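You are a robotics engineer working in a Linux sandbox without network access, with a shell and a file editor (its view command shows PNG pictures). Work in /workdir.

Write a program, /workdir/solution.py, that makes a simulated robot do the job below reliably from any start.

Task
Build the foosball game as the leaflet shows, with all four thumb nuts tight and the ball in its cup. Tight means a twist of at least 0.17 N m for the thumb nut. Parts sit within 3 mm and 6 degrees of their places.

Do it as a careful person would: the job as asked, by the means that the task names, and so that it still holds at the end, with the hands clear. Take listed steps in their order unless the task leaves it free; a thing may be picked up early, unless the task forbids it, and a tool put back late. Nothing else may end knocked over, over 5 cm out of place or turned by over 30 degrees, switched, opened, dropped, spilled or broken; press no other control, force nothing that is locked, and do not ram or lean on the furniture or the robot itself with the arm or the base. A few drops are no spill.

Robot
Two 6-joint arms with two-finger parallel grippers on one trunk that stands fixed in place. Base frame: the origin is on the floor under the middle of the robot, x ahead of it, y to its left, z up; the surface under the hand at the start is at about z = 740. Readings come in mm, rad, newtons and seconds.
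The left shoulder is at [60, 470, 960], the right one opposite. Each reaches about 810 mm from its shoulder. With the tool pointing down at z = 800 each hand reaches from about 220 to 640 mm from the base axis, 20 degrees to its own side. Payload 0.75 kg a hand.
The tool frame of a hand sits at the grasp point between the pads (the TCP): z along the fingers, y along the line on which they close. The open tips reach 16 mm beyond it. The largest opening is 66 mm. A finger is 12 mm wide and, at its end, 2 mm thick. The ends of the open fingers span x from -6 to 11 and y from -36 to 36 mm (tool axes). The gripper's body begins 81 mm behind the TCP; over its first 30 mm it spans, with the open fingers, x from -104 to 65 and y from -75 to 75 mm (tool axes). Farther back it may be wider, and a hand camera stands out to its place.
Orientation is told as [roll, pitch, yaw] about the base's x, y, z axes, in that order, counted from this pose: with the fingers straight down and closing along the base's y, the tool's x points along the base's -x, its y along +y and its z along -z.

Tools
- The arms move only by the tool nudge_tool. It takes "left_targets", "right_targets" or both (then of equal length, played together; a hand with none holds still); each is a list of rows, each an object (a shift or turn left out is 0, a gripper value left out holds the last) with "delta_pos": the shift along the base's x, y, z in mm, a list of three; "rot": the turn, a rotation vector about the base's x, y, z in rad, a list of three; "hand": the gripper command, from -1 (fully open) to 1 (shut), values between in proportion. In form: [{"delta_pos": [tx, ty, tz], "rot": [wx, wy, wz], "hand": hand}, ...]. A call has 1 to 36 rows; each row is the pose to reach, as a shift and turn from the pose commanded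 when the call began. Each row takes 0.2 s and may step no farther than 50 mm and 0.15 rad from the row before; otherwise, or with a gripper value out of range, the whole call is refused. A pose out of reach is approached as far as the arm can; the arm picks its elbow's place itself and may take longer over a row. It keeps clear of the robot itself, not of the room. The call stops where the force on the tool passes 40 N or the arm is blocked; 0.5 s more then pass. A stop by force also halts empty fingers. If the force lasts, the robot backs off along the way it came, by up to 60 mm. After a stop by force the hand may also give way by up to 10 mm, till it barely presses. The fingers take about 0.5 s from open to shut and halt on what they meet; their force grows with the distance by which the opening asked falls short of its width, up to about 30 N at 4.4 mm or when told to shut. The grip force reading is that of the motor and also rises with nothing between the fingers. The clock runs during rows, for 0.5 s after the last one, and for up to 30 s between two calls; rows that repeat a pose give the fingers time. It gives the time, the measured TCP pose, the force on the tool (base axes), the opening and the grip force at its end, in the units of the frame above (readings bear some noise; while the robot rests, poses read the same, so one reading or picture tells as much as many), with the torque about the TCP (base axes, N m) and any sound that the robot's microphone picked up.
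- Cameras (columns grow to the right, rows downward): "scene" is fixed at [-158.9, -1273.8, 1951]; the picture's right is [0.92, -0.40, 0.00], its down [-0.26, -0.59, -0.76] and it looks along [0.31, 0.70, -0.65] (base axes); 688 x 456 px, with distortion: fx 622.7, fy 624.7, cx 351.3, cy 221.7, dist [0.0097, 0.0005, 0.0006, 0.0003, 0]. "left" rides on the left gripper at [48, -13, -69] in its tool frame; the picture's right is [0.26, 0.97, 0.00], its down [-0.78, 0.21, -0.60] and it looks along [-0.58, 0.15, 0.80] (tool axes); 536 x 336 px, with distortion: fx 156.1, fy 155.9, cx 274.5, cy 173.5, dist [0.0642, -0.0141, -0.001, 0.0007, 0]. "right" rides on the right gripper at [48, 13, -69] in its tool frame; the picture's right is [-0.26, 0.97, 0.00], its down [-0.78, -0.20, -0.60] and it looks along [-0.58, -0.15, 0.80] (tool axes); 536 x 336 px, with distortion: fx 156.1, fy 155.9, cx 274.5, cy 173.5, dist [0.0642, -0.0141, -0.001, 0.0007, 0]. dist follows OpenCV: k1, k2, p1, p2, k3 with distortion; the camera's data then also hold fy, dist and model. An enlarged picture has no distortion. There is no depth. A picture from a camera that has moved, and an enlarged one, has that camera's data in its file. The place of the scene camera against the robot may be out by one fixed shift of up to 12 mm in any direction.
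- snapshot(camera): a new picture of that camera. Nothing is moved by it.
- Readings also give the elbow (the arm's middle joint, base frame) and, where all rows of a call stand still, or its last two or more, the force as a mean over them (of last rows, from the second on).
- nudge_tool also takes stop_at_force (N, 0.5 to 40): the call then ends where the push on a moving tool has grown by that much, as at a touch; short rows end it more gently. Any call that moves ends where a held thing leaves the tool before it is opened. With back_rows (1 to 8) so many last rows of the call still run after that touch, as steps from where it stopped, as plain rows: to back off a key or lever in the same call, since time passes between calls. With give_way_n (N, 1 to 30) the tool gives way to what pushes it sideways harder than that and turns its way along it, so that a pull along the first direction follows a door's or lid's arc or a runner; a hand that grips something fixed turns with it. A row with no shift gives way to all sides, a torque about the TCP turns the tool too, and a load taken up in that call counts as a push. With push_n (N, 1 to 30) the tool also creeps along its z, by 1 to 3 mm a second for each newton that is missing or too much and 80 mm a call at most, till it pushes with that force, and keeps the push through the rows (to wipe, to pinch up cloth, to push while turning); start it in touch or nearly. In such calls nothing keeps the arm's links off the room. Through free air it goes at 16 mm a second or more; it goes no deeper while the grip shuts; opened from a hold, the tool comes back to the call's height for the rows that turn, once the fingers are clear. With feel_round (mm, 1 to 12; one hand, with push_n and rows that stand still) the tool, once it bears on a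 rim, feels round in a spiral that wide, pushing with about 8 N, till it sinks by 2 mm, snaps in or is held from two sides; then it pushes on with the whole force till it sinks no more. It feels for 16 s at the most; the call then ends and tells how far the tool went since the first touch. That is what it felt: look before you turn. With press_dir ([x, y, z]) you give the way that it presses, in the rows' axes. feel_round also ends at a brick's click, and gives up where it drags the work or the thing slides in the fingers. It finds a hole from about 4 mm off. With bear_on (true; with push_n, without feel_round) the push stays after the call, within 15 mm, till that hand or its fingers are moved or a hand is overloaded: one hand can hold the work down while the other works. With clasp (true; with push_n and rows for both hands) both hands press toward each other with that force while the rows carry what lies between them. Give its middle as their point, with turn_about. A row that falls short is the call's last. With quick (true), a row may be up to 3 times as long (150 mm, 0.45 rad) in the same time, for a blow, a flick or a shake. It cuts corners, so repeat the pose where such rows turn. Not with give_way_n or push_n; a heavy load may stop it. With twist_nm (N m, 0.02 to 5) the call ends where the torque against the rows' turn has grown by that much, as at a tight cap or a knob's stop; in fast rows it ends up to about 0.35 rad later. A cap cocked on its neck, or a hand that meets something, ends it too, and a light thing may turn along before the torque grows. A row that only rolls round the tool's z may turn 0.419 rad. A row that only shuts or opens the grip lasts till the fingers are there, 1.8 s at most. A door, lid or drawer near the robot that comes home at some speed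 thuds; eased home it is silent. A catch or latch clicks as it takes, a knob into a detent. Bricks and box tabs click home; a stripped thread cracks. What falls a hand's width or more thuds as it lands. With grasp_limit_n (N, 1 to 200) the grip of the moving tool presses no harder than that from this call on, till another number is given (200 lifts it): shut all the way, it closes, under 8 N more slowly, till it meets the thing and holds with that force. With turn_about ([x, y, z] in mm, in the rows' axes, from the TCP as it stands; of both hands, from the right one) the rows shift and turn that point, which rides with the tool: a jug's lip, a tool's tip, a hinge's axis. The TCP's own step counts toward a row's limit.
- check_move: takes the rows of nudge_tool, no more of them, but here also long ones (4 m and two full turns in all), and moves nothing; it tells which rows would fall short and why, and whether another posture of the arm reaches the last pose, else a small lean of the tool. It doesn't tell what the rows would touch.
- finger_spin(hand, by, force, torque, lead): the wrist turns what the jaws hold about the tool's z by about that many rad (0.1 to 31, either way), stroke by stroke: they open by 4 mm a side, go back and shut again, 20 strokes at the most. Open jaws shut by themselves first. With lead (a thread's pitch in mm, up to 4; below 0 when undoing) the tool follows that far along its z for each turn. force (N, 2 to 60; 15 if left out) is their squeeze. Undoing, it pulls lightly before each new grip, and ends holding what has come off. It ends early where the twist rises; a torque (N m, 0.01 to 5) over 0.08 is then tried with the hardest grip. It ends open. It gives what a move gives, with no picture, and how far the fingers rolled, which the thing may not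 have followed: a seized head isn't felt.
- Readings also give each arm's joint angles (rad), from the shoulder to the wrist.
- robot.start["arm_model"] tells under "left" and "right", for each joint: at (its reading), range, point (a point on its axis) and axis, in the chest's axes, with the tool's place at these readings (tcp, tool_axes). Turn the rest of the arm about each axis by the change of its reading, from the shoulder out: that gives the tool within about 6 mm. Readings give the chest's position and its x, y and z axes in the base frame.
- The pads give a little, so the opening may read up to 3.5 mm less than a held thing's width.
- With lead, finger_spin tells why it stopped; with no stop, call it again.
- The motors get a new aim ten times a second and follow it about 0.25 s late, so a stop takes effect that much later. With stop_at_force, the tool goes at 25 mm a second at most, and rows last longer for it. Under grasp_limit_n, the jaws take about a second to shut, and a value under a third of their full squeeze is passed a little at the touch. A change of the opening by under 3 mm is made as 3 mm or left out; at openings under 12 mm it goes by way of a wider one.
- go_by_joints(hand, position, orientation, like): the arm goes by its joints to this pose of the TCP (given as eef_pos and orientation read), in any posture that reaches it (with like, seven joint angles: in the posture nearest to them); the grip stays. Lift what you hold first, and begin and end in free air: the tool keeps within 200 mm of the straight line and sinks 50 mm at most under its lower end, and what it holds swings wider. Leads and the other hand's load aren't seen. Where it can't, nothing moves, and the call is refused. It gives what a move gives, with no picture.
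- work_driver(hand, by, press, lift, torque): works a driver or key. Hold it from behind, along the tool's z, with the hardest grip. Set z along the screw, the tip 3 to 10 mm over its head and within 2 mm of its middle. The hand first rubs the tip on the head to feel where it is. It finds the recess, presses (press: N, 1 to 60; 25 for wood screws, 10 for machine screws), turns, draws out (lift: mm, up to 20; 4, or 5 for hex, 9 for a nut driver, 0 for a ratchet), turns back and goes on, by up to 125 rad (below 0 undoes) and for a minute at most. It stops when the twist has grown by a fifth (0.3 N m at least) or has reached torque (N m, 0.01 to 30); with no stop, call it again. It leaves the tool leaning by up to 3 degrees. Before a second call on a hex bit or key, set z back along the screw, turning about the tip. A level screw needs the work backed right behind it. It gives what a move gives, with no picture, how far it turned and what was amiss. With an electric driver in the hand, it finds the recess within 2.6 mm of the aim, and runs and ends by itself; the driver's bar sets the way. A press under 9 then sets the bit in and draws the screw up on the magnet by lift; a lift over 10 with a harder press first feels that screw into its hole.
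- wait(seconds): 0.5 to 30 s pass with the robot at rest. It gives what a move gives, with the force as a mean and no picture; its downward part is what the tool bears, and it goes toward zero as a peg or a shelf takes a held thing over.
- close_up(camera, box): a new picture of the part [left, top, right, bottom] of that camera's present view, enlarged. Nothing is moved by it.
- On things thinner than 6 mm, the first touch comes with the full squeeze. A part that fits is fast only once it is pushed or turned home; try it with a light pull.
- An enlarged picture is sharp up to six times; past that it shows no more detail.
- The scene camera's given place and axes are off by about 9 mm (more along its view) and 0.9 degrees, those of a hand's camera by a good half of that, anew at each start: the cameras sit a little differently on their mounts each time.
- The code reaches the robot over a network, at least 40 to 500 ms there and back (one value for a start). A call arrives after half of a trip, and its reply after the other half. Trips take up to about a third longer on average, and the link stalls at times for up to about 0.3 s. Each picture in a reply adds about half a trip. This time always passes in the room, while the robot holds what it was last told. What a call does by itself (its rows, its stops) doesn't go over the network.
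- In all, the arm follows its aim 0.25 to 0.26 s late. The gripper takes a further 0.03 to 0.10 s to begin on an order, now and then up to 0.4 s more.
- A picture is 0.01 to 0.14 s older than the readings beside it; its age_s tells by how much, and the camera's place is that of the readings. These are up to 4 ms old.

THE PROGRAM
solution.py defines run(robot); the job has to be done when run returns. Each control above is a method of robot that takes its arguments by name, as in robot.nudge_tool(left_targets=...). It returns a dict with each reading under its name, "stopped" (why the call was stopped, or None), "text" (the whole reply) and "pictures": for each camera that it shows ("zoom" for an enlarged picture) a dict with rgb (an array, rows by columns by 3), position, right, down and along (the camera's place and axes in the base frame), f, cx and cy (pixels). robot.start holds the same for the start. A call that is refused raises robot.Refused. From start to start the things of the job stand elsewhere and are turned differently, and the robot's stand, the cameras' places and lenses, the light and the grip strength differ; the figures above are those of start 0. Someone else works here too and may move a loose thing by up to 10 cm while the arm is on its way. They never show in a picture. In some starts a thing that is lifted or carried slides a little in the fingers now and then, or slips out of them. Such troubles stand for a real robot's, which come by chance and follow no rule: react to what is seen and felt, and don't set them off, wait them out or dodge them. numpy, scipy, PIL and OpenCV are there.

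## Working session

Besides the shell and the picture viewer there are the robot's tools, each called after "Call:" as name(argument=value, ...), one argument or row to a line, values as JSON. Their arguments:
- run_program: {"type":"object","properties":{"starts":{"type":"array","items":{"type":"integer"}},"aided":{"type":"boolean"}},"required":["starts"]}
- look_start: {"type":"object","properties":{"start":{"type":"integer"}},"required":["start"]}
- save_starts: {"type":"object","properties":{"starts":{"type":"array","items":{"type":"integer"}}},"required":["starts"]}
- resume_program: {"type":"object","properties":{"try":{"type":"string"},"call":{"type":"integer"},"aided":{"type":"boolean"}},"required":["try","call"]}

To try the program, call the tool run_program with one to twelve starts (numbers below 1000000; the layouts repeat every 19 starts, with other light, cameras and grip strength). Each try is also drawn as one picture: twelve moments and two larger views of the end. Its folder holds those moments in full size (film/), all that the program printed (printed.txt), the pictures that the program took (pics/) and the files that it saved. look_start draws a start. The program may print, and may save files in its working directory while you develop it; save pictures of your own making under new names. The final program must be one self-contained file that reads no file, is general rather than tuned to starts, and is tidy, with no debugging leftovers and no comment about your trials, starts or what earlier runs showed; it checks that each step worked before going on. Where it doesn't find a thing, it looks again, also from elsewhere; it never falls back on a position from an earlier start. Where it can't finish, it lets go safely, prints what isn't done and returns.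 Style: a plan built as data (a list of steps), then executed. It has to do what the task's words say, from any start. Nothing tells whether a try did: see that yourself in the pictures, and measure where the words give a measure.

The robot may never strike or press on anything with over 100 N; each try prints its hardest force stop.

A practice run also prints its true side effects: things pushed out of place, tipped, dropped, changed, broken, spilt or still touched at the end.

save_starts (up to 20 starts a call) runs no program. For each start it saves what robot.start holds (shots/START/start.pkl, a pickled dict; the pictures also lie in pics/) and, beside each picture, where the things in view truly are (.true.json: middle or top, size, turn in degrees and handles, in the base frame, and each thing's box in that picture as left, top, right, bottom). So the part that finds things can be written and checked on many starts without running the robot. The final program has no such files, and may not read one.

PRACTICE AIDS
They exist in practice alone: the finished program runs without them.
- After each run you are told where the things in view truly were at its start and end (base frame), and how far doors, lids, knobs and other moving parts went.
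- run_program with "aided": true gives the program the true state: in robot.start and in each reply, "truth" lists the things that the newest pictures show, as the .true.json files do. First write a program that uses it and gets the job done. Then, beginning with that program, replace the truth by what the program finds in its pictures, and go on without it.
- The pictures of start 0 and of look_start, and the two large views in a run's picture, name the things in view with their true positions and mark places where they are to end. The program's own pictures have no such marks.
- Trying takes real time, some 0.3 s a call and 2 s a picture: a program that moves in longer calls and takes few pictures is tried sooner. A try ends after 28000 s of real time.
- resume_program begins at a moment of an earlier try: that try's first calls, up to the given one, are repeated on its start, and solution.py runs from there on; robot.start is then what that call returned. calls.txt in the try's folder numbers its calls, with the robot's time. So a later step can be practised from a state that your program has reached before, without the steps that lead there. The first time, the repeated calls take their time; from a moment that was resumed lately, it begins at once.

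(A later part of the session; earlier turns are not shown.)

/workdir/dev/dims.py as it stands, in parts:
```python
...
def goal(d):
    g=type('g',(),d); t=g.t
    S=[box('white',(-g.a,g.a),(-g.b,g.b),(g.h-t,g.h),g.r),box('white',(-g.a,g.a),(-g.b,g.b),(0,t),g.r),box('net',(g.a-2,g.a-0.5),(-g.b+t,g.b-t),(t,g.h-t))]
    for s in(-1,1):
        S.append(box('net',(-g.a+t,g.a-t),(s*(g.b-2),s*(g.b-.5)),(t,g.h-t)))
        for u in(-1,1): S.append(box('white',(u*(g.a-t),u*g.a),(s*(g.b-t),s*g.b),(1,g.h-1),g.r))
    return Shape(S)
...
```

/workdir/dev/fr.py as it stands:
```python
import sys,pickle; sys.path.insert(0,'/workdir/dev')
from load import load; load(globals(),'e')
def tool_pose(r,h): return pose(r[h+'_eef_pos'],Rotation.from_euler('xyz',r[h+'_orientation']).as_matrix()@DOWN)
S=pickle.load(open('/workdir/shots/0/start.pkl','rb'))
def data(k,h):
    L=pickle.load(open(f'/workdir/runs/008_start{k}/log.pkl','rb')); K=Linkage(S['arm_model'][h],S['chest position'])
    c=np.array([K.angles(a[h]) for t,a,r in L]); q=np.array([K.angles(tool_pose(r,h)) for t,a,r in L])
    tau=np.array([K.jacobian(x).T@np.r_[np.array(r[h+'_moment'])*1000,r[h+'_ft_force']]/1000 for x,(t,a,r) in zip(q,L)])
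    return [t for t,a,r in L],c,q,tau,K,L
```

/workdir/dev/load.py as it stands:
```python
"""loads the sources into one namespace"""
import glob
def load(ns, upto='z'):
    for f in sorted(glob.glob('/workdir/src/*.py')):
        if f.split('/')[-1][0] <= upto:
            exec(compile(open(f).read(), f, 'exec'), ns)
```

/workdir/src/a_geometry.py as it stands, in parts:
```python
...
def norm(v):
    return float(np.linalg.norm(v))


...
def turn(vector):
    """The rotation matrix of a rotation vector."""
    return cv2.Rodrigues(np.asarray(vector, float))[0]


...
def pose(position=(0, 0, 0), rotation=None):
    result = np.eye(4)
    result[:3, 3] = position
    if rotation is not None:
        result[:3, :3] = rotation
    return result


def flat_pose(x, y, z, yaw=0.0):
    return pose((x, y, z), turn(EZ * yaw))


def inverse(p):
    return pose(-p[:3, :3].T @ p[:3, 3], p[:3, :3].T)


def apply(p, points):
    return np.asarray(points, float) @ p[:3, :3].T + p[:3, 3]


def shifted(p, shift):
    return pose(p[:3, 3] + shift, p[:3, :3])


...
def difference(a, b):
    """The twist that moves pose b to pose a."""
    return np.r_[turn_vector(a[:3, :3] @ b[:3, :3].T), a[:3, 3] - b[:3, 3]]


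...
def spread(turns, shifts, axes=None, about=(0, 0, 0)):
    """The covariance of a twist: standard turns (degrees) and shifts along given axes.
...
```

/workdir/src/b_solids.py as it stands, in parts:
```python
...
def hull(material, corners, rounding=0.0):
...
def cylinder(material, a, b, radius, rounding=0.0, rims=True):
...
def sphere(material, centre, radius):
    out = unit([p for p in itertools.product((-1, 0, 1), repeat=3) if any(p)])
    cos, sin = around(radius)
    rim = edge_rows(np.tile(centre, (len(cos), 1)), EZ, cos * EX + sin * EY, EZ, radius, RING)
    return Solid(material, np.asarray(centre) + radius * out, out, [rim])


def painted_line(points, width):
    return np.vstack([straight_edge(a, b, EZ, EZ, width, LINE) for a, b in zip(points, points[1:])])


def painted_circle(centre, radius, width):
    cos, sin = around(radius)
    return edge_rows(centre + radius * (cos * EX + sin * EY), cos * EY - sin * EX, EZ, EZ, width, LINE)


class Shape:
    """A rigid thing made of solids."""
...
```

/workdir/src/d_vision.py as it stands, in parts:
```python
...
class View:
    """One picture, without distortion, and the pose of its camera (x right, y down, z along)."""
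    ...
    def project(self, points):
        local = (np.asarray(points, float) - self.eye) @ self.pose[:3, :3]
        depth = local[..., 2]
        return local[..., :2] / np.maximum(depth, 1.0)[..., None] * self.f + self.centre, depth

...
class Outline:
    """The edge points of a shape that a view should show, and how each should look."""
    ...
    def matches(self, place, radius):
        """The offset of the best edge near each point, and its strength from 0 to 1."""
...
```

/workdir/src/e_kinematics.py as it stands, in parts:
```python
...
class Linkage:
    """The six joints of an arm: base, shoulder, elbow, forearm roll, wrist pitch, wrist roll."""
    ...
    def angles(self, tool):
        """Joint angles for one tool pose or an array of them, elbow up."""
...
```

View /tmp/m.png

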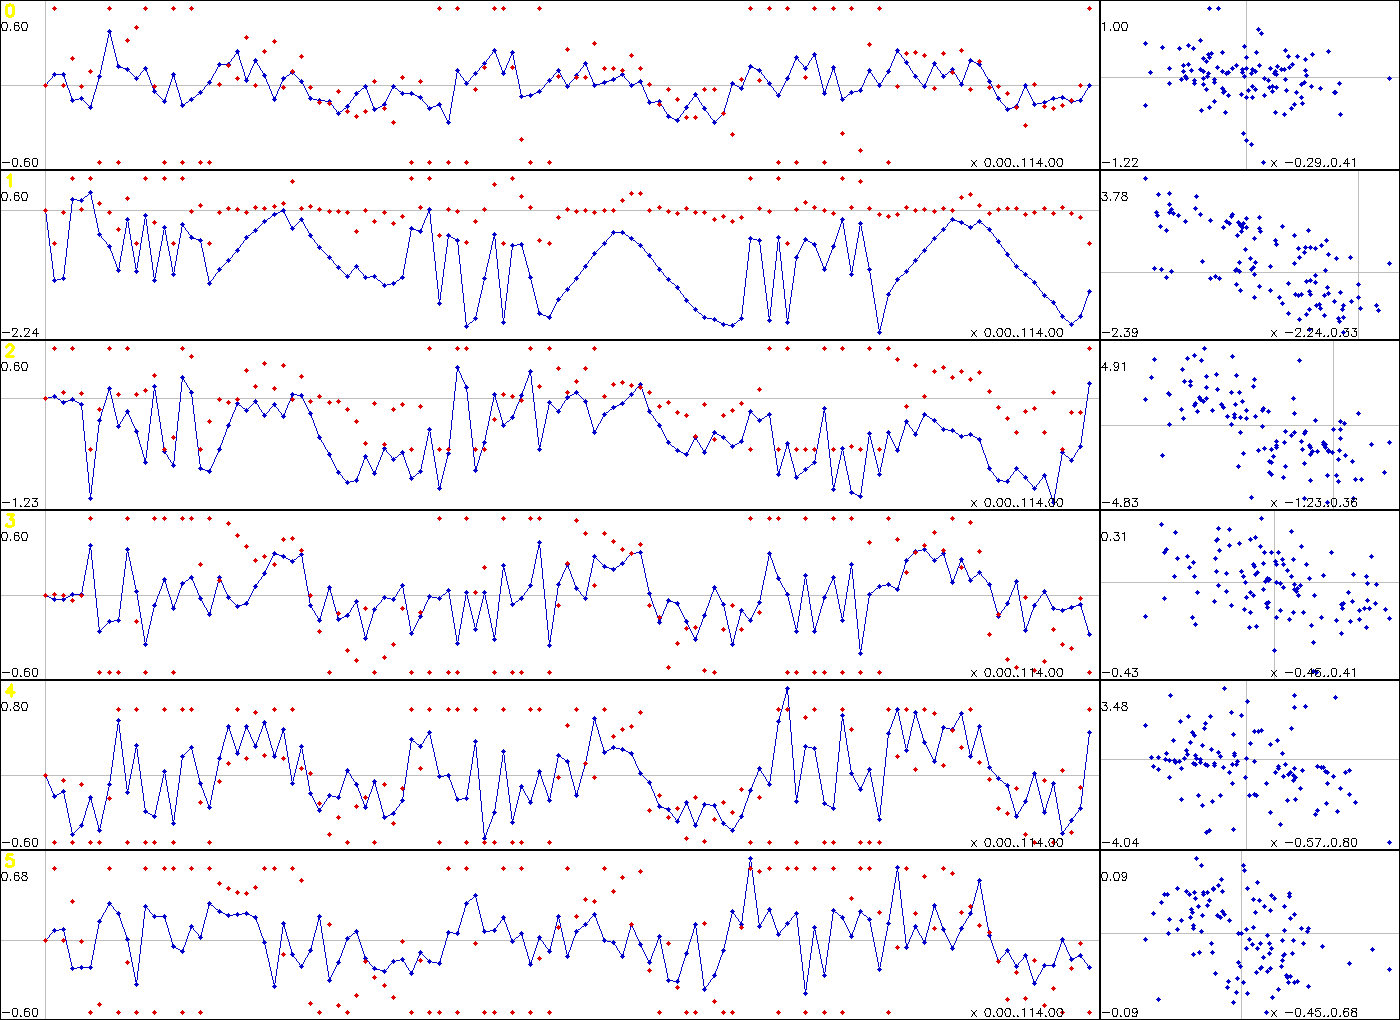

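```bash
cd /workdir; python - <<'E'
exec(open('/workdir/dev/fr.py').read())
np.set_printoptions(linewidth=200,suppress=True,precision=2)
t,c,q,tau,K,L=data(0,'left')
J=np.array([r['left_joint angles'] for _,_,r in L])[:,[0,1,3,4,5,6]]
D=(J-q)/DEG
for sg in itertools.product((1,-1),repeat=1): pass
for j in range(6):
    A=np.c_[q[:,j],np.ones(len(q))]; x=np.linalg.lstsq(A,J[:,j],rcond=None)[0]; print(j,x,'res deg',((J[:,j]-A@x)/DEG).std().round(3), 'quant',[ (n,round(abs(np.exp(1j*J[:,j]*n).mean()),2)) for n in (4096,)], round(abs(np.exp(1j*q[:,j]*4096).mean()),2))
for i in range(55,78): print(t[i],(c-q)[i]/DEG,(q[i]-q[i-1])/DEG,L[i][2]['left_ft_force'],L[i][2]['left_moment'],round(L[i][2]['time_s']-L[i-1][2]['time_s'],1))
E
```

```text
0 [-1. -0.] res deg 0.04 quant [(4096, np.float64(0.17))] 0.09
1 [1.   1.37] res deg 0.046 quant [(4096, np.float64(0.24))] 0.02
2 [1.  0.2] res deg 0.059 quant [(4096, np.float64(0.09))] 0.04
3 [-1.  0.] res deg 0.051 quant [(4096, np.float64(0.1))] 0.06
4 [1.   0.01] res deg 0.06 quant [(4096, np.float64(0.05))] 0.03
5 [-1. -0.] res deg 0.059 quant [(4096, np.float64(0.15))] 0.08
rand [ 0.03 -1.97 -0.04 -0.4  -0.23 -0.1 ] [-0.85 -0.69  0.64 -6.4  -4.38 -3.92] [16.6, -10.7, -0.8] [0.28, 0.23, -0.08] 1.1
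ramp [ 0.12 -1.64 -0.15  0.08  0.19  0.2 ] [ 0.07 -0.12  0.36 -0.08 -0.01  0.1 ] [11.1, -9.0, -2.7] [-0.13, -0.35, 0.02] 0.8
ramp [-0.01 -1.46  0.02  0.24  0.13 -0.13] [0.28 0.01 0.08 0.25 0.45 0.73] [8.6, -7.2, -1.1] [-0.27, -0.27, 0.04] 0.7
ramp [ 0.08 -1.25  0.07  0.05 -0.18  0.07] [ 0.06 -0.01  0.2   0.58  0.71  0.2 ] [-0.5, -0.3, -1.5] [-0.26, -0.23, 0.06] 0.8
ramp [ 0.17 -1.04 -0.04 -0.03  0.11  0.13] [ 0.05 -0.01  0.35  0.48  0.11  0.34] [3.7, -2.6, 0.2] [-0.23, -0.17, 0.05] 0.7
ramp [-0.   -0.8  -0.41  0.3   0.52  0.21] [ 0.32 -0.04  0.62  0.07 -0.01  0.32] [4.6, -3.2, 1.4] [-0.28, -0.2, 0.07] 0.8
ramp [ 0.02 -0.6  -0.19  0.22  0.22 -0.01] [0.13 0.   0.03 0.48 0.71 0.62] [-0.8, 0.1, 1.1] [-0.3, -0.26, 0.05] 0.9
ramp [ 0.04 -0.41 -0.11  0.2   0.26 -0.02] [0.13 0.01 0.17 0.42 0.36 0.41] [3.3, -0.8, 2.0] [-0.17, -0.11, 0.04] 0.8
ramp [ 0.08 -0.4  -0.05  0.24  0.24 -0.14] [0.11 0.19 0.2  0.36 0.42 0.52] [1.4, -0.9, 2.2] [-0.27, -0.2, 0.02] 0.8
ramp [-0.   -0.52  0.04  0.32  0.2   0.13] [0.23 0.31 0.15 0.32 0.44 0.13] [-2.9, 1.2, 2.7] [-0.27, -0.25, 0.03] 0.9
ramp [ 0.02 -0.64  0.16  0.33  0.02 -0.04] [0.12 0.32 0.13 0.39 0.58 0.57] [-4.5, 3.1, 1.8] [-0.29, -0.24, 0.09] 0.8
ramp [-0.13 -0.84 -0.16  0.01 -0.06 -0.19] [ 0.01 -0.    0.07 -0.08 -0.32 -0.25] [2.8, -1.6, 2.5] [0.27, 0.23, -0.01] 0.7
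ramp [-0.13 -1.1  -0.32 -0.21 -0.28  0.03] [-0.15  0.06 -0.09 -0.18 -0.18 -0.61] [0.9, -1.7, 0.8] [0.26, 0.26, -0.06] 0.9
ramp [-0.24 -1.27 -0.52 -0.05 -0.3  -0.34] [-0.04 -0.02 -0.04 -0.57 -0.38 -0.03] [-4.3, 4.2, -2.1] [0.19, 0.08, -0.01] 0.7
ramp [-0.28 -1.42 -0.61 -0.07 -0.41 -0.34] [-0.11 -0.06 -0.16 -0.38 -0.29 -0.4 ] [-2.6, 2.2, -2.9] [0.27, 0.16, -0.06] 0.8
ramp [-0.17 -1.65 -0.66 -0.21 -0.24 -0.11] [-0.26  0.04 -0.2  -0.26 -0.57 -0.63] [-1.9, 1.4, -4.2] [0.19, 0.13, -0.03] 0.7
ramp [-0.07 -1.82 -0.46 -0.35 -0.45  0.13] [-0.25 -0.04 -0.45 -0.26 -0.19 -0.64] [1.7, -0.3, -3.7] [0.27, 0.23, 0.0] 0.8
ramp [-0.18 -1.98 -0.64 -0.16 -0.26 -0.41] [-0.04 -0.04 -0.07 -0.59 -0.59  0.14] [1.7, -0.7, -5.2] [0.31, 0.2, -0.04] 0.8
ramp [-0.29 -2.01 -0.41  0.06 -0.27 -0.3 ] [-0.04 -0.17 -0.48 -0.62 -0.39 -0.51] [8.9, -5.3, -3.8] [0.24, 0.21, -0.02] 0.7
ramp [-0.22 -2.11 -0.46 -0.07 -0.43 -0.08] [-0.22 -0.1  -0.2  -0.27 -0.24 -0.62] [4.9, -3.8, -4.6] [0.26, 0.22, -0.04] 0.8
ramp [ 0.01 -2.12 -0.57 -0.39 -0.49  0.24] [-0.39 -0.19 -0.14 -0.08 -0.34 -0.72] [3.6, -2.5, -4.6] [0.27, 0.23, -0.04] 0.7
wait [-0.03 -1.98 -0.51 -0.12 -0.36  0.13] [ 0.05 -0.13 -0.06 -0.27 -0.13  0.11] [3.2, -1.9, -4.7] [0.2, 0.15, -0.04] 3.6
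big [ 0.14 -0.51 -0.15 -0.2  -0.13  0.68] [  3.87   6.89  -9.83  15.61 -11.27 116.94] [1.9, -1.6, 4.4] [0.06, 0.32, 0.07] 3.7
```

```bash
cd /workdir; cat > solution.py <<'E'
import sys,pickle,time; sys.path.insert(0,'/workdir/dev')
from load import load; load(globals(),'e')
def tool_pose(r,h): return pose(r[h+'_eef_pos'],Rotation.from_euler('xyz',r[h+'_orientation']).as_matrix()@DOWN)
H=('left','right')
def run(robot):
    K={h:Linkage(robot.start['arm_model'][h],robot.start['chest position']) for h in H}
    aim={}; LOG=[]
    def rec(tag,r): LOG.append((tag,{h:aim[h].copy() for h in aim},{k:v for k,v in r.items() if k not in('pictures',)}))
    aim={h:tool_pose(robot.start,h) for h in H}; rec('start',robot.start)
    for h,s in zip(H,(1,-1)):
        r=robot.go_by_joints(hand=h,position=[330,s*300,980],orientation=[0,0,0]); aim[h]=pose([330,s*300,980],DOWN); rec('joints',r)
    def go(tag,goal,n=None,hold=0,**kw):
        n=max([n or 1]+[int(max(norm(difference(goal[h],aim[h])[3:])/(48 if n else 35),norm(difference(goal[h],aim[h])[:3])/0.14))+1 for h in goal])
        a={}
        for h in goal:
            d=difference(goal[h],aim[h]); a[h+'_targets']=[{'delta_pos':list(d[3:]*min(1,(i+1)/n)),'rot':list(d[:3]*min(1,(i+1)/n))} for i in range(n+hold)]
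        r=robot.nudge_tool(**a,**kw); aim.update(goal); rec(tag,r); return r
    def shot():
        LOG[-1][2]['pic']=robot.close_up(camera='left',box=[150,20,400,177])['pictures']['zoom']
    A=pose([430,110,930],turn(EZ*-1.57)@DOWN)
    go('big',{'left':A})
    for i in range(6): rec('wait',robot.wait(seconds=0.5)); shot()
    for i in range(6): go('zero',{'left':A},1); shot()
    for i in range(14): go('ramp',{'left':shifted(A,np.array([1,-1,-1.5])*(i+1))},1); shot()
    B=shifted(A,[10,-15,-30])
    for n,hold in ((12,0),(3,0),(3,5)):
        for i in range(6): go('A%d_%d'%(n,hold),{'left':A},n,hold); go('B%d_%d'%(n,hold),{'left':B},n,hold)
    go('big',{'left':A})
    for i in range(5): go('As',{'left':A},3,stop_at_force=39); go('Bs',{'left':B},3,stop_at_force=39)
    pickle.dump(LOG,open('log.pkl','wb'))
E
```

```text
(no output)
```

Call:
run_program(
  starts=[7],
)

```text
start 7: the program ran to its end; ended at 129 s after 102 calls; force stops 0; side effects: none; picture: runs/009_start7/film.png
truly, at the start (base frame, mm): foosball cabinet middle [420.0, -17.0, 791.0], turned -90.0 degrees; red keeper rod middle [370.0, 399.0, 787.0], turned -93.0 degrees; blue forward rod middle [413.0, 343.0, 787.0], turned 87.0 degrees; red forward rod middle [364.0, 294.0, 787.0], turned -93.0 degrees; blue keeper rod middle [407.0, 238.0, 787.0], turned 87.0 degrees; side rail middle [400.0, -243.0, 762.0], turned 0.0 degrees; goal middle [378.0, -340.0, 773.0], turned -90.0 degrees; red score bar middle [442.0, -373.0, 760.0], turned 0.0 degrees; side rail middle [422.0, -275.0, 762.0], turned 0.0 degrees; goal middle [378.0, -406.0, 773.0], turned -90.0 degrees; blue score bar middle [488.0, -373.0, 760.0], turned 0.0 degrees; yellow ball middle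 [535.0, -370.0, 758.0], turned -90.0 degrees; thumb nut middle [272.0, -342.0, 756.0], turned -90.0 degrees; thumb nut middle [273.0, -454.0, 748.0], turned 12.0 degrees; thumb nut middle [533.0, -438.0, 756.0], turned 117.0 degrees; thumb nut middle [312.0, -362.0, 756.0], turned 71.0 degrees
truly, at the end (base frame, mm): foosball cabinet middle [420.0, -17.0, 791.0], turned -90.0 degrees; red keeper rod middle [370.0, 399.0, 787.0], turned -93.0 degrees; blue forward rod middle [413.0, 343.0, 787.0], turned 87.0 degrees; red forward rod middle [364.0, 294.0, 787.0], turned -93.0 degrees; blue keeper rod middle [407.0, 238.0, 787.0], turned 87.0 degrees; side rail middle [400.0, -243.0, 762.0], turned 0.0 degrees; goal middle [378.0, -340.0, 773.0], turned -90.0 degrees; red score bar middle [442.0, -373.0, 760.0], turned 0.0 degrees; side rail middle [422.0, -275.0, 762.0], turned 0.0 degrees; goal middle [378.0, -406.0, 773.0], turned -90.0 degrees; blue score bar middle [488.0, -373.0, 760.0], turned 0.0 degrees; yellow ball middle [535.0, -370.0, 758.0], turned -90.0 degrees; thumb nut middle [272.0, -342.0, 756.0], turned -90.0 degrees; thumb nut middle [273.0, -454.0, 748.0], turned 12.0 degrees; thumb nut middle [533.0, -438.0, 756.0], turned 117.0 degrees; thumb nut middle [312.0, -362.0, 756.0], turned 71.0 degrees
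```

```bash
cd /workdir; cat > src/c_parts.py <<'E'


# ---------------------------------------------------------------- the parts

TABLE = 740.0
BOARD = 8.0
WALL_TOP, PITCH_LEVEL, POCKET_FLOOR, ROD_LEVEL, CUP_FLOOR = 81.0, 27.1, 24.0, 72.8, 55.5
STUD, STUD_TOP, PIN_TOP = (70.0, 79.0), 103.0, 90.0
RAIL_HEIGHT, BALL_RADIUS = 12.0, 9.0
SIDES = (-1, 1)


def cabinet_shape():
    """x runs to the blue end, the cup hangs on the -y side, the origin is on the table."""
    top, pitch = WALL_TOP, PITCH_LEVEL
    solids = [box("pitch", (-135.3, 135.3), (-73, 73), (23, pitch)), box("wood", (-135, 135), (-73, 73), (15, 23)),
              box("wood", (-13.3, 13.3), (-111.7, -108.2), (52, 62.5), 0.6),
              box("wood", (-13.3, 13.3), (-88.5, -84), (52, 62.5), 0.6),
              box("wood", (-13.3, 13.3), (-111.7, -84), (52, CUP_FLOOR), 0.6)]
    lines = [painted_line([(0, -73, pitch), (0, 73, pitch)], 1.2), painted_circle(EZ * pitch, 24, 1.2)]
    cuts = [-147] + [x + s * 4.35 for x in (-105, -35, 35, 105) for s in SIDES] + [147]
    for s in SIDES:
        wall = (s * 72.9, s * 85)
        solids += [box("wood", (-147, 147), wall, (14.7, 69.7), 1.0),
                   box("red" if s < 0 else "blue", (s * 102.45, s * 135.3), (-29.4, 29.4), (26, pitch + 0.05)),
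                   box("wood", (s * 135, s * 174.4), (-33.3, 33.3), (17, POCKET_FLOOR), 1.0),
                   box("wood", (s * 168.5, s * 174.4), (-33.3, 33.3), (22, 32.7), 1.0),
                   box("wood", (s * 9.8, s * 13.3), (-111.7, -84), (52, 62.5), 0.6)]
        for a, b in zip(cuts[::2], cuts[1::2]):
            profile = ((a, 67), (b, 67), (a, top - 2.2), (b, top - 2.2), (a + 2.2, top), (b - 2.2, top))
            solids.append(hull("wood", [(x, y, z) for y in wall for x, z in profile], 0.5))
        lines.append(painted_line([(s * x, y, pitch) for x, y in
                                   ((135, 46.65), (83.7, 46.65), (83.7, -46.65), (135, -46.65))], 1.2))
        for t in SIDES:
            stud = np.array([s * STUD[0], t * STUD[1], 0])
            solids += [box("wood", (s * 134.8, s * 147), (t * 27.7, t * 76), (14.7, top), 1.0),
                       box("wood", (s * 145, s * 174.4), (t * 27.5, t * 33.3), (22, 32.7), 1.0),
                       box("wood", (s * 122, s * 147), (t * 60, t * 85), (0, 15), 1.0),
                       cylinder("steel", stud + EZ * (top - 1), stud + EZ * (STUD_TOP - 1), 3.05, 1.0),
                       cylinder("brass", (s * 141, t * 43, top - 1), (s * 141, t * 43, PIN_TOP), 2.55, 2.0)]
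    return Shape(solids, lines)


def goal_shape():
    """Open toward -x."""
    solids = [box("white", (-16, 16), (-27, 27), heights, 0.6) for heights in ((0, 3), (47, 50))]
    solids.append(box("net", (14, 15.5), (-24, 24), (3, 47)))
    for s in SIDES:
        solids.append(box("net", (-13, 13), (s * 25, s * 26.5), (3, 47)))
        solids += [box("white", (t * 13, t * 16), (s * 24, s * 27), (1, 49), 0.6) for t in SIDES]
    return Shape(solids)


def nut_shape():
    return Shape([cylinder("black", EZ * 4.8, EZ * 16, 12, 0.2), cylinder("brass", EZ * 0, EZ * 4.8, 7.7, 0.2),
                  cylinder("hole", EZ * -0.05, EZ * 16.05, 3.1)])


def bar_shape(colour):
    """Along x."""
    solids = [box(colour, (-54, 54), (-8, 8), (0, 10.8), 0.8), cylinder("steel", (-33, 0, 19.5), (33, 0, 19.5), 1.2)]
    for s in SIDES:
        solids += [box(colour, (s * 30.8, s * 34.8), (-2.6, 2.6), (10, 25), 0.6),
                   cylinder("hole", (s * 43, 0, -0.05), (s * 43, 0, 10.85), 3.0)]
    solids += [cylinder("white", (x - 3.9, 0, 19.5), (x + 3.9, 0, 19.5), 5, 3.8) for x in range(-18, 19, 9)]
    return Shape(solids)


def rail_shape():
    return Shape([box("rail", (-147, 147), (-9, 9), (0, RAIL_HEIGHT), 0.8)]
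                 + [cylinder("hole", (s * STUD[0], 0, -0.05), (s * STUD[0], 0, RAIL_HEIGHT + 0.05), 3.4) for s in SIDES])


def rod_shape(colour, men):
    """Along x with the handle at -x; the origin is on the axis, between the bumpers."""
    solids = [cylinder("steel", EX * -108, EX * 110.5, 3, 0.3), cylinder(colour, EX * -160, EX * -108, 8.4, 1.5)]
    solids += [cylinder("black", EX * (s * 57 - 3.1), EX * (s * 57 + 3.1), 6.3, 1.0) for s in SIDES]
    for x in men:
        solids += [box(colour, (x - 8.7, x + 8.7), (-5.5, 5.5), (-14.3, 7.5), 2.0),
                   box("white", (x - 7, x + 7), (-4.8, 4.8), (-24.5, -13.3), 1.5),
                   box(colour, (x - 4.7, x + 4.7), (-3.6, 3.6), (-38, -23.5), 1.0),
                   box("black", (x - 5.3, x + 5.3), (-5, 5), (-44, -38), 1.0), sphere("skin", (x, 0, 12), 6)]
    return Shape(solids)


def finger_shape(margin=0.0):
    """The finger on the +y side, with its tip's inner face at y = 0."""
    m = margin
    return Shape([hull("finger", [(x, y, 16 + m) for x in (-2.2 - m, 7.6 + m) for y in (-m, 1.7 + m)]
                       + [(x, y, -44) for x in (-21.4 - m, 20.5 + m) for y in (4.7 - m, 25 + m)])])


CABINET = cabinet_shape()
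FINGER, FINGER_SHADOW = finger_shape(), finger_shape(1.5)
E
cat > dev/draw.py <<'E'
from mont import *
def tool_pose(r,h): return pose(r[h+'_eef_pos'],Rotation.from_euler('xyz',r[h+'_orientation']).as_matrix()@DOWN)
def draw(view,bodies,others=(),scale=1,match=True):
    im=cv2.resize(view.rgb,None,fx=scale,fy=scale,interpolation=cv2.INTER_CUBIC) if scale!=1 else view.rgb.copy()
    im=np.ascontiguousarray(im)
    for k,(s,p) in enumerate(bodies):
        o=Outline(view,s,p,list(others)+[b for j,b in enumerate(bodies) if j!=k],900)
        if len(o)<1: continue
        px=view.project(apply(p,o.points))[0]
        off,st=o.matches(p,3)
        for u,d,q in zip((px+0.5)*scale-0.5,off,st):
            c=(0,255,255) if q>0.4 and abs(d)<1.3 else (255,0,255)
            cv2.circle(im,(int(round(u[0]*16)),int(round(u[1]*16))),10,c,-1,cv2.LINE_AA,4)
    return im
np.set_printoptions(linewidth=200,suppress=True,precision=2)
E
cat > dev/env.py <<'E'
import sys,pickle,json,glob,time; sys.path.insert(0,'/workdir/dev')
from load import load; load(globals())
exec(open('/workdir/dev/draw.py').read())
E
python - <<'E'
exec(open('/workdir/dev/env.py').read())
L=pickle.load(open('runs/009_start7/log.pkl','rb'));S=L[0][2]
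K=Linkage(S['arm_model']['left'],S['chest position'])
S7=pickle.load(open('shots/7/start.pkl','rb')); M=inverse(tool_pose(S7,'left'))@View(S7['pictures']['left']).pose
P=flat_pose(433.4,-17,740,-90*DEG); first=None
for t,a,r in L[3:]:
    T=tool_pose(r,'left'); q=K.angles(T); c=K.angles(a['left'])
    s='%-6s'%t+str((c-q)/DEG)+str(T[:3,3]-a['left'][:3,3])
    if 'pic' in r:
        v=View(r['pic']); f=fit([v],CABINET,P,spread(3,5,about=v.eye-P[:3,3]) if first is None else spread(0.5,2)); 
        if first is None: first=P=f.pose
        true=first@inverse(f.pose)@v.pose@inverse(M)
        s+=' sh %.2f true-eef %s true-cam %s'%(f.share,difference(true,T)/[DEG,DEG,DEG,1,1,1],difference(true,v.pose@inverse(M))[3:])
    print(s)
E
```

```text
big   [-0.18 -0.47 -0.78  0.07  0.03  0.28][-1.6  3.4 -8.2]
wait  [-0.17 -0.58 -0.57  0.07 -0.07  0.29][-1.3  3.  -8.1] sh 0.77 true-eef [ 0.01 -0.14 -0.11  1.03 -0.54  0.16] true-cam [-0. -0.  0.]
wait  [-0.17 -0.61 -0.51  0.07 -0.1   0.29][-1.2  2.9 -8.1] sh 0.76 true-eef [ 0.06 -0.17 -0.11  0.96 -0.7   0.26] true-cam [-0.08 -0.15 -0.01]
wait  [-0.17 -0.59 -0.51  0.07 -0.12  0.28][-1.2  3.  -7.9] sh 0.77 true-eef [ 0.05 -0.22 -0.14  0.91 -0.96  0.1 ] true-cam [-0.13 -0.19  0.01]
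wait  [-0.17 -0.6  -0.48  0.07 -0.13  0.29][-1.2  2.9 -7.9] sh 0.76 true-eef [ 0.05 -0.19 -0.13  1.06 -0.99  0.15] true-cam [-0.09 -0.2   0.05]
wait  [-0.17 -0.64 -0.43  0.07 -0.15  0.29][-1.1  2.8 -7.9] sh 0.76 true-eef [ 0.02 -0.2  -0.14  0.96 -0.99  0.13] true-cam [-0.09 -0.19  0.03]
wait  [-0.16 -0.65 -0.38  0.07 -0.18  0.3 ][-1.1  2.7 -7.8] sh 0.76 true-eef [ 0.01 -0.22 -0.14  0.96 -0.96  0.02] true-cam [-0.19 -0.15  0.01]
zero  [-0.16 -0.68 -0.33  0.07 -0.21  0.3 ][-1.   2.6 -7.8] sh 0.76 true-eef [ 0.01 -0.18 -0.14  1.   -0.89  0.05] true-cam [-0.05 -0.18  0.04]
zero  [-0.16 -0.69 -0.34  0.07 -0.19  0.3 ][-1.   2.6 -7.9] sh 0.76 true-eef [ 0.01 -0.19 -0.13  0.99 -0.97  0.13] true-cam [ 0.24 -0.07  0.12]
zero  [-0.15 -0.7  -0.31  0.07 -0.2   0.3 ][-1.   2.5 -7.9] sh 0.76 true-eef [ 0.03 -0.18 -0.15  1.01 -0.98  0.13] true-cam [ 0.16 -0.17  0.12]
zero  [-0.15 -0.74 -0.27  0.07 -0.21  0.19][-0.9  2.4 -8. ] sh 0.76 true-eef [ 0.01 -0.15 -0.03  1.   -0.88  0.22] true-cam [ 0.27 -0.07  0.11]
zero  [-0.18 -0.67 -0.38  0.15 -0.08  0.15][-0.9  2.4 -8. ] sh 0.76 true-eef [ 0.09 -0.17 -0.02  0.93 -0.9   0.16] true-cam [ 0.19 -0.09  0.05]
zero  [-0.18 -0.71 -0.32  0.15 -0.11  0.15][-0.8  2.3 -8. ] sh 0.76 true-eef [ 0.1  -0.15 -0.    0.87 -0.87  0.12] true-cam [ 0.24 -0.05  0.11]
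ramp  [-0.12 -0.41 -0.66  0.07 -0.14  0.22][-2.   3.1 -7.1] sh 0.76 true-eef [ 0.06 -0.13 -0.03  1.02 -0.78  0.24] true-cam [-0.04 -0.08  0.06]
ramp  [-0.14 -0.49 -0.65  0.11 -0.12  0.19][-1.9  3.1 -7.7] sh 0.76 true-eef [ 0.04 -0.2  -0.03  1.02 -1.18  0.32] true-cam [-0.34 -0.2   0.25]
ramp  [-0.08 -0.43 -0.78  0.03 -0.12  0.27][-2.5  3.3 -7.9] sh 0.76 true-eef [-0.04 -0.1   0.01  1.08 -0.86  0.45] true-cam [-0.22 -0.25  0.13]
ramp  [-0.11 -0.48 -0.77  0.03 -0.09  0.24][-2.2  3.4 -8.3] sh 0.76 true-eef [-0.03 -0.13 -0.01  0.68 -1.23  0.48] true-cam [-0.28 -0.34  0.28]
ramp  [-0.19 -0.28 -0.94  0.19 -0.19  0.13][-2.8  4.2 -7.4] sh 0.75 true-eef [ 0.11 -0.23  0.02  0.54 -1.44  0.15] true-cam [-0.25 -0.8   0.2 ]
ramp  [-0.16 -0.35 -0.98  0.19 -0.09  0.16][-2.9  3.9 -8.2] sh 0.74 true-eef [ 0.12 -0.27  0.05  0.63 -1.54  0.51] true-cam [-0.29 -0.79  0.15]
ramp  [-0.1  -0.34 -0.97  0.03 -0.03  0.25][-2.7  3.7 -8.1] sh 0.74 true-eef [ 0.02 -0.08  0.04  0.64 -1.65  0.53] true-cam [-0.5  -0.74  0.22]
ramp  [-0.14 -0.5  -0.76  0.11  0.01  0.19][-2.   3.2 -8.5] sh 0.73 true-eef [ 0.15 -0.17  0.05  0.11 -1.84  0.66] true-cam [-0.55 -1.22  0.34]
ramp  [-0.14 -0.58 -0.51  0.11 -0.16  0.19][-1.7  2.9 -8. ] sh 0.73 true-eef [ 0.2  -0.19  0.02  0.18 -2.25  0.63] true-cam [-0.9  -1.38  0.47]
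ramp  [-0.15 -0.48 -0.61  0.11 -0.16  0.19][-1.9  3.2 -7.6] sh 0.72 true-eef [ 0.14 -0.19  0.03  0.02 -2.22  0.45] true-cam [-0.77 -1.15  0.39]
ramp  [-0.12 -0.39 -0.83  0.03 -0.11  0.23][-2.4  3.7 -7.9] sh 0.73 true-eef [ 0.13 -0.17  0.06 -0.11 -2.45  0.6 ] true-cam [-0.92 -1.54  0.2 ]
ramp  [-0.13 -0.47 -0.54  0.11 -0.25  0.2 ][-2.   3.1 -7.1] sh 0.72 true-eef [ 0.16 -0.2   0.07  0.03 -2.47  0.43] true-cam [-1.   -1.64  0.33]
ramp  [-0.14 -0.37 -0.83  0.11 -0.22  0.2 ][-2.7  3.9 -7.7] sh 0.73 true-eef [ 0.21 -0.22  0.02  0.07 -2.91  0.44] true-cam [-1.11 -1.79  0.54]
ramp  [-0.15 -0.62 -0.36  0.15 -0.32  0.18][-1.7  2.9 -7.6] sh 0.73 true-eef [ 0.22 -0.25  0.07 -0.21 -2.83  0.55] true-cam [-1.2  -1.91  0.56]
A12_0 [-0.08 -2.33  0.25  0.1  -0.31  0.27][ -0.9   1.4 -19.7]
B12_0 [-0.16 -0.36 -0.81  0.11 -0.42  0.  ][-3.1  4.6 -7.4]
A12_0 [ 0.14 -2.32  0.24  0.1  -0.06  0.26][ -1.7  -0.6 -19.7]
B12_0 [-0.21 -0.43 -0.83  0.11 -0.32 -0.04][-2.7  4.8 -8.2]
A12_0 [ 0.13 -2.25  0.08  0.15  0.06  0.3 ][ -1.9  -0.5 -19.8]
B12_0 [-0.27 -0.52 -0.61  0.15 -0.41 -0.11][-2.   4.7 -7.9]
A12_0 [ 0.07 -2.36  0.23  0.1  -0.01  0.24][ -1.2  -0.2 -20.1]
B12_0 [-0.24 -0.49 -0.69  0.15 -0.35 -0.08][-2.3  4.6 -8.1]
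A12_0 [ 0.06 -2.27  0.1   0.15  0.06  0.23][ -1.4  -0.1 -19.9]
B12_0 [-0.23 -0.46 -0.69  0.11 -0.43 -0.07][-2.4  4.8 -7.8]
A12_0 [ 0.08 -2.35  0.18  0.14  0.05  0.19][ -1.3  -0.4 -20.2]
B12_0 [-0.23 -0.42 -0.88  0.15 -0.24 -0.08][-2.6  4.8 -8.4]
A3_0  [ 0.05 -2.3   0.17  0.19  0.05  0.21][ -1.2  -0.3 -19.8]
B3_0  [-0.23 -0.46 -0.82  0.19 -0.38 -0.08][-2.9  4.9 -8.4]
A3_0  [ 0.1  -2.4   0.25  0.19  0.09  0.26][ -1.3  -0.9 -20.4]
B3_0  [-0.12 -0.41 -0.73  0.2  -0.52  0.03][-3.6  4.2 -7.5]
A3_0  [ 0.1  -2.15 -0.1   0.19  0.19  0.26][ -2.   -0.2 -19.9]
B3_0  [-0.28 -0.45 -0.81  0.19 -0.4  -0.13][-2.6  5.2 -8.3]
A3_0  [ 0.07 -2.3   0.24  0.19 -0.01  0.23][ -1.3  -0.5 -19.5]
B3_0  [-0.21 -0.35 -0.93  0.2  -0.3  -0.06][-3.1  4.8 -8. ]
A3_0  [ 0.08 -2.35  0.39  0.19 -0.1   0.25][ -1.2  -0.8 -19.2]
B3_0  [-0.25 -0.45 -0.72  0.23 -0.45 -0.11][-2.7  4.8 -7.8]
A3_0  [ 0.08 -2.37  0.35  0.19 -0.06  0.24][ -1.2  -0.8 -19.5]
B3_0  [-0.21 -0.57 -0.67  0.15 -0.38 -0.06][-2.5  4.5 -8.7]
A3_5  [ 0.12 -2.29  0.11  0.15  0.08  0.28][ -1.7  -0.5 -20.1]
B3_5  [-0.24 -0.67 -0.4   0.11 -0.5  -0.07][-1.8  4.3 -8.3]
A3_5  [-0.02 -2.32  0.13  0.18 -0.04  0.2 ][ -1.2   0.5 -20.2]
B3_5  [-0.19 -0.38 -0.99  0.11 -0.22 -0.03][-3.   4.9 -8.5]
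A3_5  [ 0.08 -1.99 -0.39  0.15  0.27  0.25][ -2.4   0.6 -19.9]
B3_5  [-0.15 -0.42 -0.88  0.2  -0.2  -0.06][-3.1  4.1 -8.4]
A3_5  [ 0.04 -2.28  0.15  0.15  0.03  0.32][ -1.2   0.  -19.8]
B3_5  [-0.23 -0.48 -0.6   0.2  -0.42 -0.08][-2.3  4.3 -7.5]
A3_5  [ 0.13 -2.22  0.17  0.11 -0.1   0.31][ -1.9  -0.3 -19.1]
B3_5  [-0.18 -0.51 -0.66  0.16 -0.37 -0.03][-2.6  4.2 -8.1]
A3_5  [ 0.04 -2.43  0.47  0.18 -0.27  0.2 ][ -1.1  -0.3 -19.5]
B3_5  [-0.26 -0.55 -0.62  0.19 -0.32 -0.11][-2.   4.4 -8.3]
big   [-0.06 -2.34  0.22  0.18  0.06  0.15][ -0.4   0.3 -20. ]
As    [-0.08 -2.22 -0.03  0.18  0.18  0.14][ -0.7   0.8 -20.1]
Bs    [-0.32 -0.5  -0.78  0.23 -0.34 -0.18][-2.2  5.2 -8.6]
As    [ 0.02 -2.39  0.3   0.19  0.02  0.18][ -0.8  -0.4 -20. ]
Bs    [-0.27 -0.53 -0.63  0.23 -0.46 -0.13][-2.4  4.7 -8.1]
As    [ 0.01 -2.24  0.05  0.22  0.    0.17][ -1.6   0.3 -19.9]
Bs    [-0.28 -0.45 -0.73  0.23 -0.44 -0.2 ][-2.5  5.  -7.9]
As    [ 0.02 -2.39  0.38  0.18 -0.05  0.18][ -0.7  -0.4 -19.6]
Bs    [-0.29 -0.5  -0.78  0.23 -0.34 -0.15][-2.4  5.  -8.6]
As    [ 0.14 -2.31  0.29  0.19 -0.21  0.3 ][ -2.1  -0.6 -19.3]
Bs    [-0.2  -0.52 -0.7   0.23 -0.4  -0.11][-2.9  4.3 -8.4]
```

```bash
cd /workdir; python - <<'E'
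exec(open('/workdir/dev/fr.py').read())
np.set_printoptions(linewidth=200,suppress=True,precision=2)
for j in range(6):
    X=[];Y=[];G=[]
    for g,(k,h) in enumerate(itertools.product(range(6),('left','right'))):
        t,c,q,tau,K,L=data(k,h)
        for i in range(4,len(c)):
            d=(q[i]-q[i-1])[j]/DEG
            if t[i] in('rand','big') and abs(d)>0.6 or t[i]=='ramp' and abs(d)>0.15 and np.sign(d)==np.sign((c[i]-c[i-1])[j]) and abs((q[i-1]-q[i-2])[j]/DEG)>0.1:
                s=np.sign(d); sg=K.sag(q[i])[j]
                X.append([1,sg,s,s*abs(sg)]);Y.append((c-q)[i,j]/DEG);G.append(g)
    X,Y,G=map(np.array,(X,Y,G))
    for cols in([0,1,2,3],[1,2,3]):
        A=X[:,cols]; x=np.linalg.solve(A.T@A+1e-4*np.eye(len(cols)),A.T@Y); r=Y-A@x
        print(j,x,'sd %.2f'%r.std(),'sag range',X[:,1].min().round(2),X[:,1].max().round(2))
    print('   bias',np.array([r[G==g].mean() for g in range(12)]),'band',np.array([(r*X[:,2])[G==g].mean() for g in range(12)]))
E
```

```text
0 [0.02 0.   0.1  0.  ] sd 0.12 sag range 0.0 0.0
0 [0.  0.1 0. ] sd 0.12 sag range 0.0 0.0
   bias [ 0.01  0.07 -0.03  0.05 -0.02  0.06  0.02  0.04 -0.02  0.01 -0.    0.08] band [-0.05 -0.03 -0.    0.02  0.01  0.04  0.03  0.02  0.01 -0.   -0.01 -0.02]
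1 [-0.1  -1.38  0.17  0.88] sd 0.15 sag range 0.37 0.79
1 [-1.54  0.15  0.91] sd 0.16 sag range 0.37 0.79
   bias [-0.1   0.01 -0.02  0.02  0.01 -0.01 -0.04  0.04 -0.07  0.04 -0.04  0.02] band [ 0.01  0.01 -0.02  0.01  0.01 -0.01  0.03 -0.01 -0.07  0.02 -0.06  0.06]
2 [ 0.29 -2.43  0.66 -1.11] sd 0.28 sag range 0.29 0.37
2 [-1.55  0.67 -1.12] sd 0.28 sag range 0.29 0.37
   bias [ 0.03 -0.11  0.06 -0.01  0.01 -0.1   0.07 -0.05  0.2  -0.13  0.1  -0.04] band [ 0.02 -0.05 -0.04  0.05 -0.08  0.    0.06  0.04 -0.04 -0.01 -0.02  0.06]
3 [ 0.01 -3.13  0.16 -1.15] sd 0.14 sag range -0.02 0.01
3 [-3.25  0.16 -1.12] sd 0.14 sag range -0.02 0.01
   bias [-0.02  0.    0.04  0.03 -0.01  0.04 -0.   -0.   -0.01  0.08 -0.01  0.  ] band [-0.    0.02 -0.01 -0.01  0.01 -0.02  0.04  0.   -0.02  0.02  0.   -0.03]
4 [ 0.03 -0.24  0.21  1.1 ] sd 0.21 sag range -0.01 0.03
4 [0.99 0.21 1.  ] sd 0.21 sag range -0.01 0.03
   bias [ 0.    0.07  0.    0.02 -0.    0.11  0.    0.02 -0.01  0.1  -0.02  0.02] band [ 0.03  0.02  0.02 -0.06  0.06  0.01 -0.02 -0.03 -0.06  0.01  0.01  0.  ]
5 [  0.01 -15.99   0.14 -10.33] sd 0.19 sag range -0.0 0.0
5 [-16.12   0.14 -10.38] sd 0.19 sag range -0.0 0.0
   bias [ 0.03 -0.   -0.01  0.05 -0.01  0.03  0.02  0.01 -0.03 -0.01 -0.01  0.02] band [-0.03 -0.02 -0.01 -0.01 -0.02  0.07 -0.02  0.    0.07 -0.04 -0.    0.02]
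```

```bash
cd /workdir; python - <<'E'
exec(open('/workdir/dev/env.py').read())
for h in('left','right'):
    Ms=[inverse(tool_pose(S,h))@View(S['pictures'][h]).pose for S in (pickle.load(open(f'shots/{k}/start.pkl','rb')) for k in range(14))]
    D=np.array([difference(M,Ms[0]) for M in Ms])/[DEG,DEG,DEG,1,1,1]; print(h,Ms[0][:3,3],D.mean(0),D.std(0))
    L=[l for l in pickle.load(open('runs/005_start7/log.pkl','rb')) if l['camera']==h]
    D=np.array([difference(inverse(tool_pose(l['read'],h))@View(l['pic']).pose,Ms[7]) for l in L])/[DEG,DEG,DEG,1,1,1]; print(D.mean(0),D.std(0))
S=pickle.load(open('shots/3/start.pkl','rb')); print({k:v for k,v in S['pictures']['left'].items() if k!='rgb'})
E
```

```text
left [ 48.11 -12.14 -68.57] [-0.    0.13 -0.04 -0.69 -0.36  0.3 ] [0.06 0.06 0.07 0.71 0.81 0.99]
[-0.08  0.02  0.07 -0.22  0.71 -0.12] [0.09 0.07 0.05 0.55 0.62 0.17]
right [ 47.92  13.26 -68.7 ] [ 0.02  0.08  0.02 -0.26 -0.46  0.32] [0.07 0.06 0.04 0.32 0.5  0.24]
[ 0.01  0.08 -0.    0.11  0.47 -0.08] [0.06 0.09 0.05 0.42 0.43 0.19]
{'position': array([ 360.7,  558.4, 1038.1]), 'right': array([-0.26,  0.97, -0.  ]), 'down': array([0.79, 0.21, 0.57]), 'along': array([ 0.56,  0.15, -0.82]), 'f': 156.1, 'cx': 274.5, 'cy': 173.5, 'fy': 155.9, 'dist': array([ 0.06, -0.01, -0.  ,  0.  ,  0.  ]), 'model': 'radial', 'age_s': 0.073}
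```

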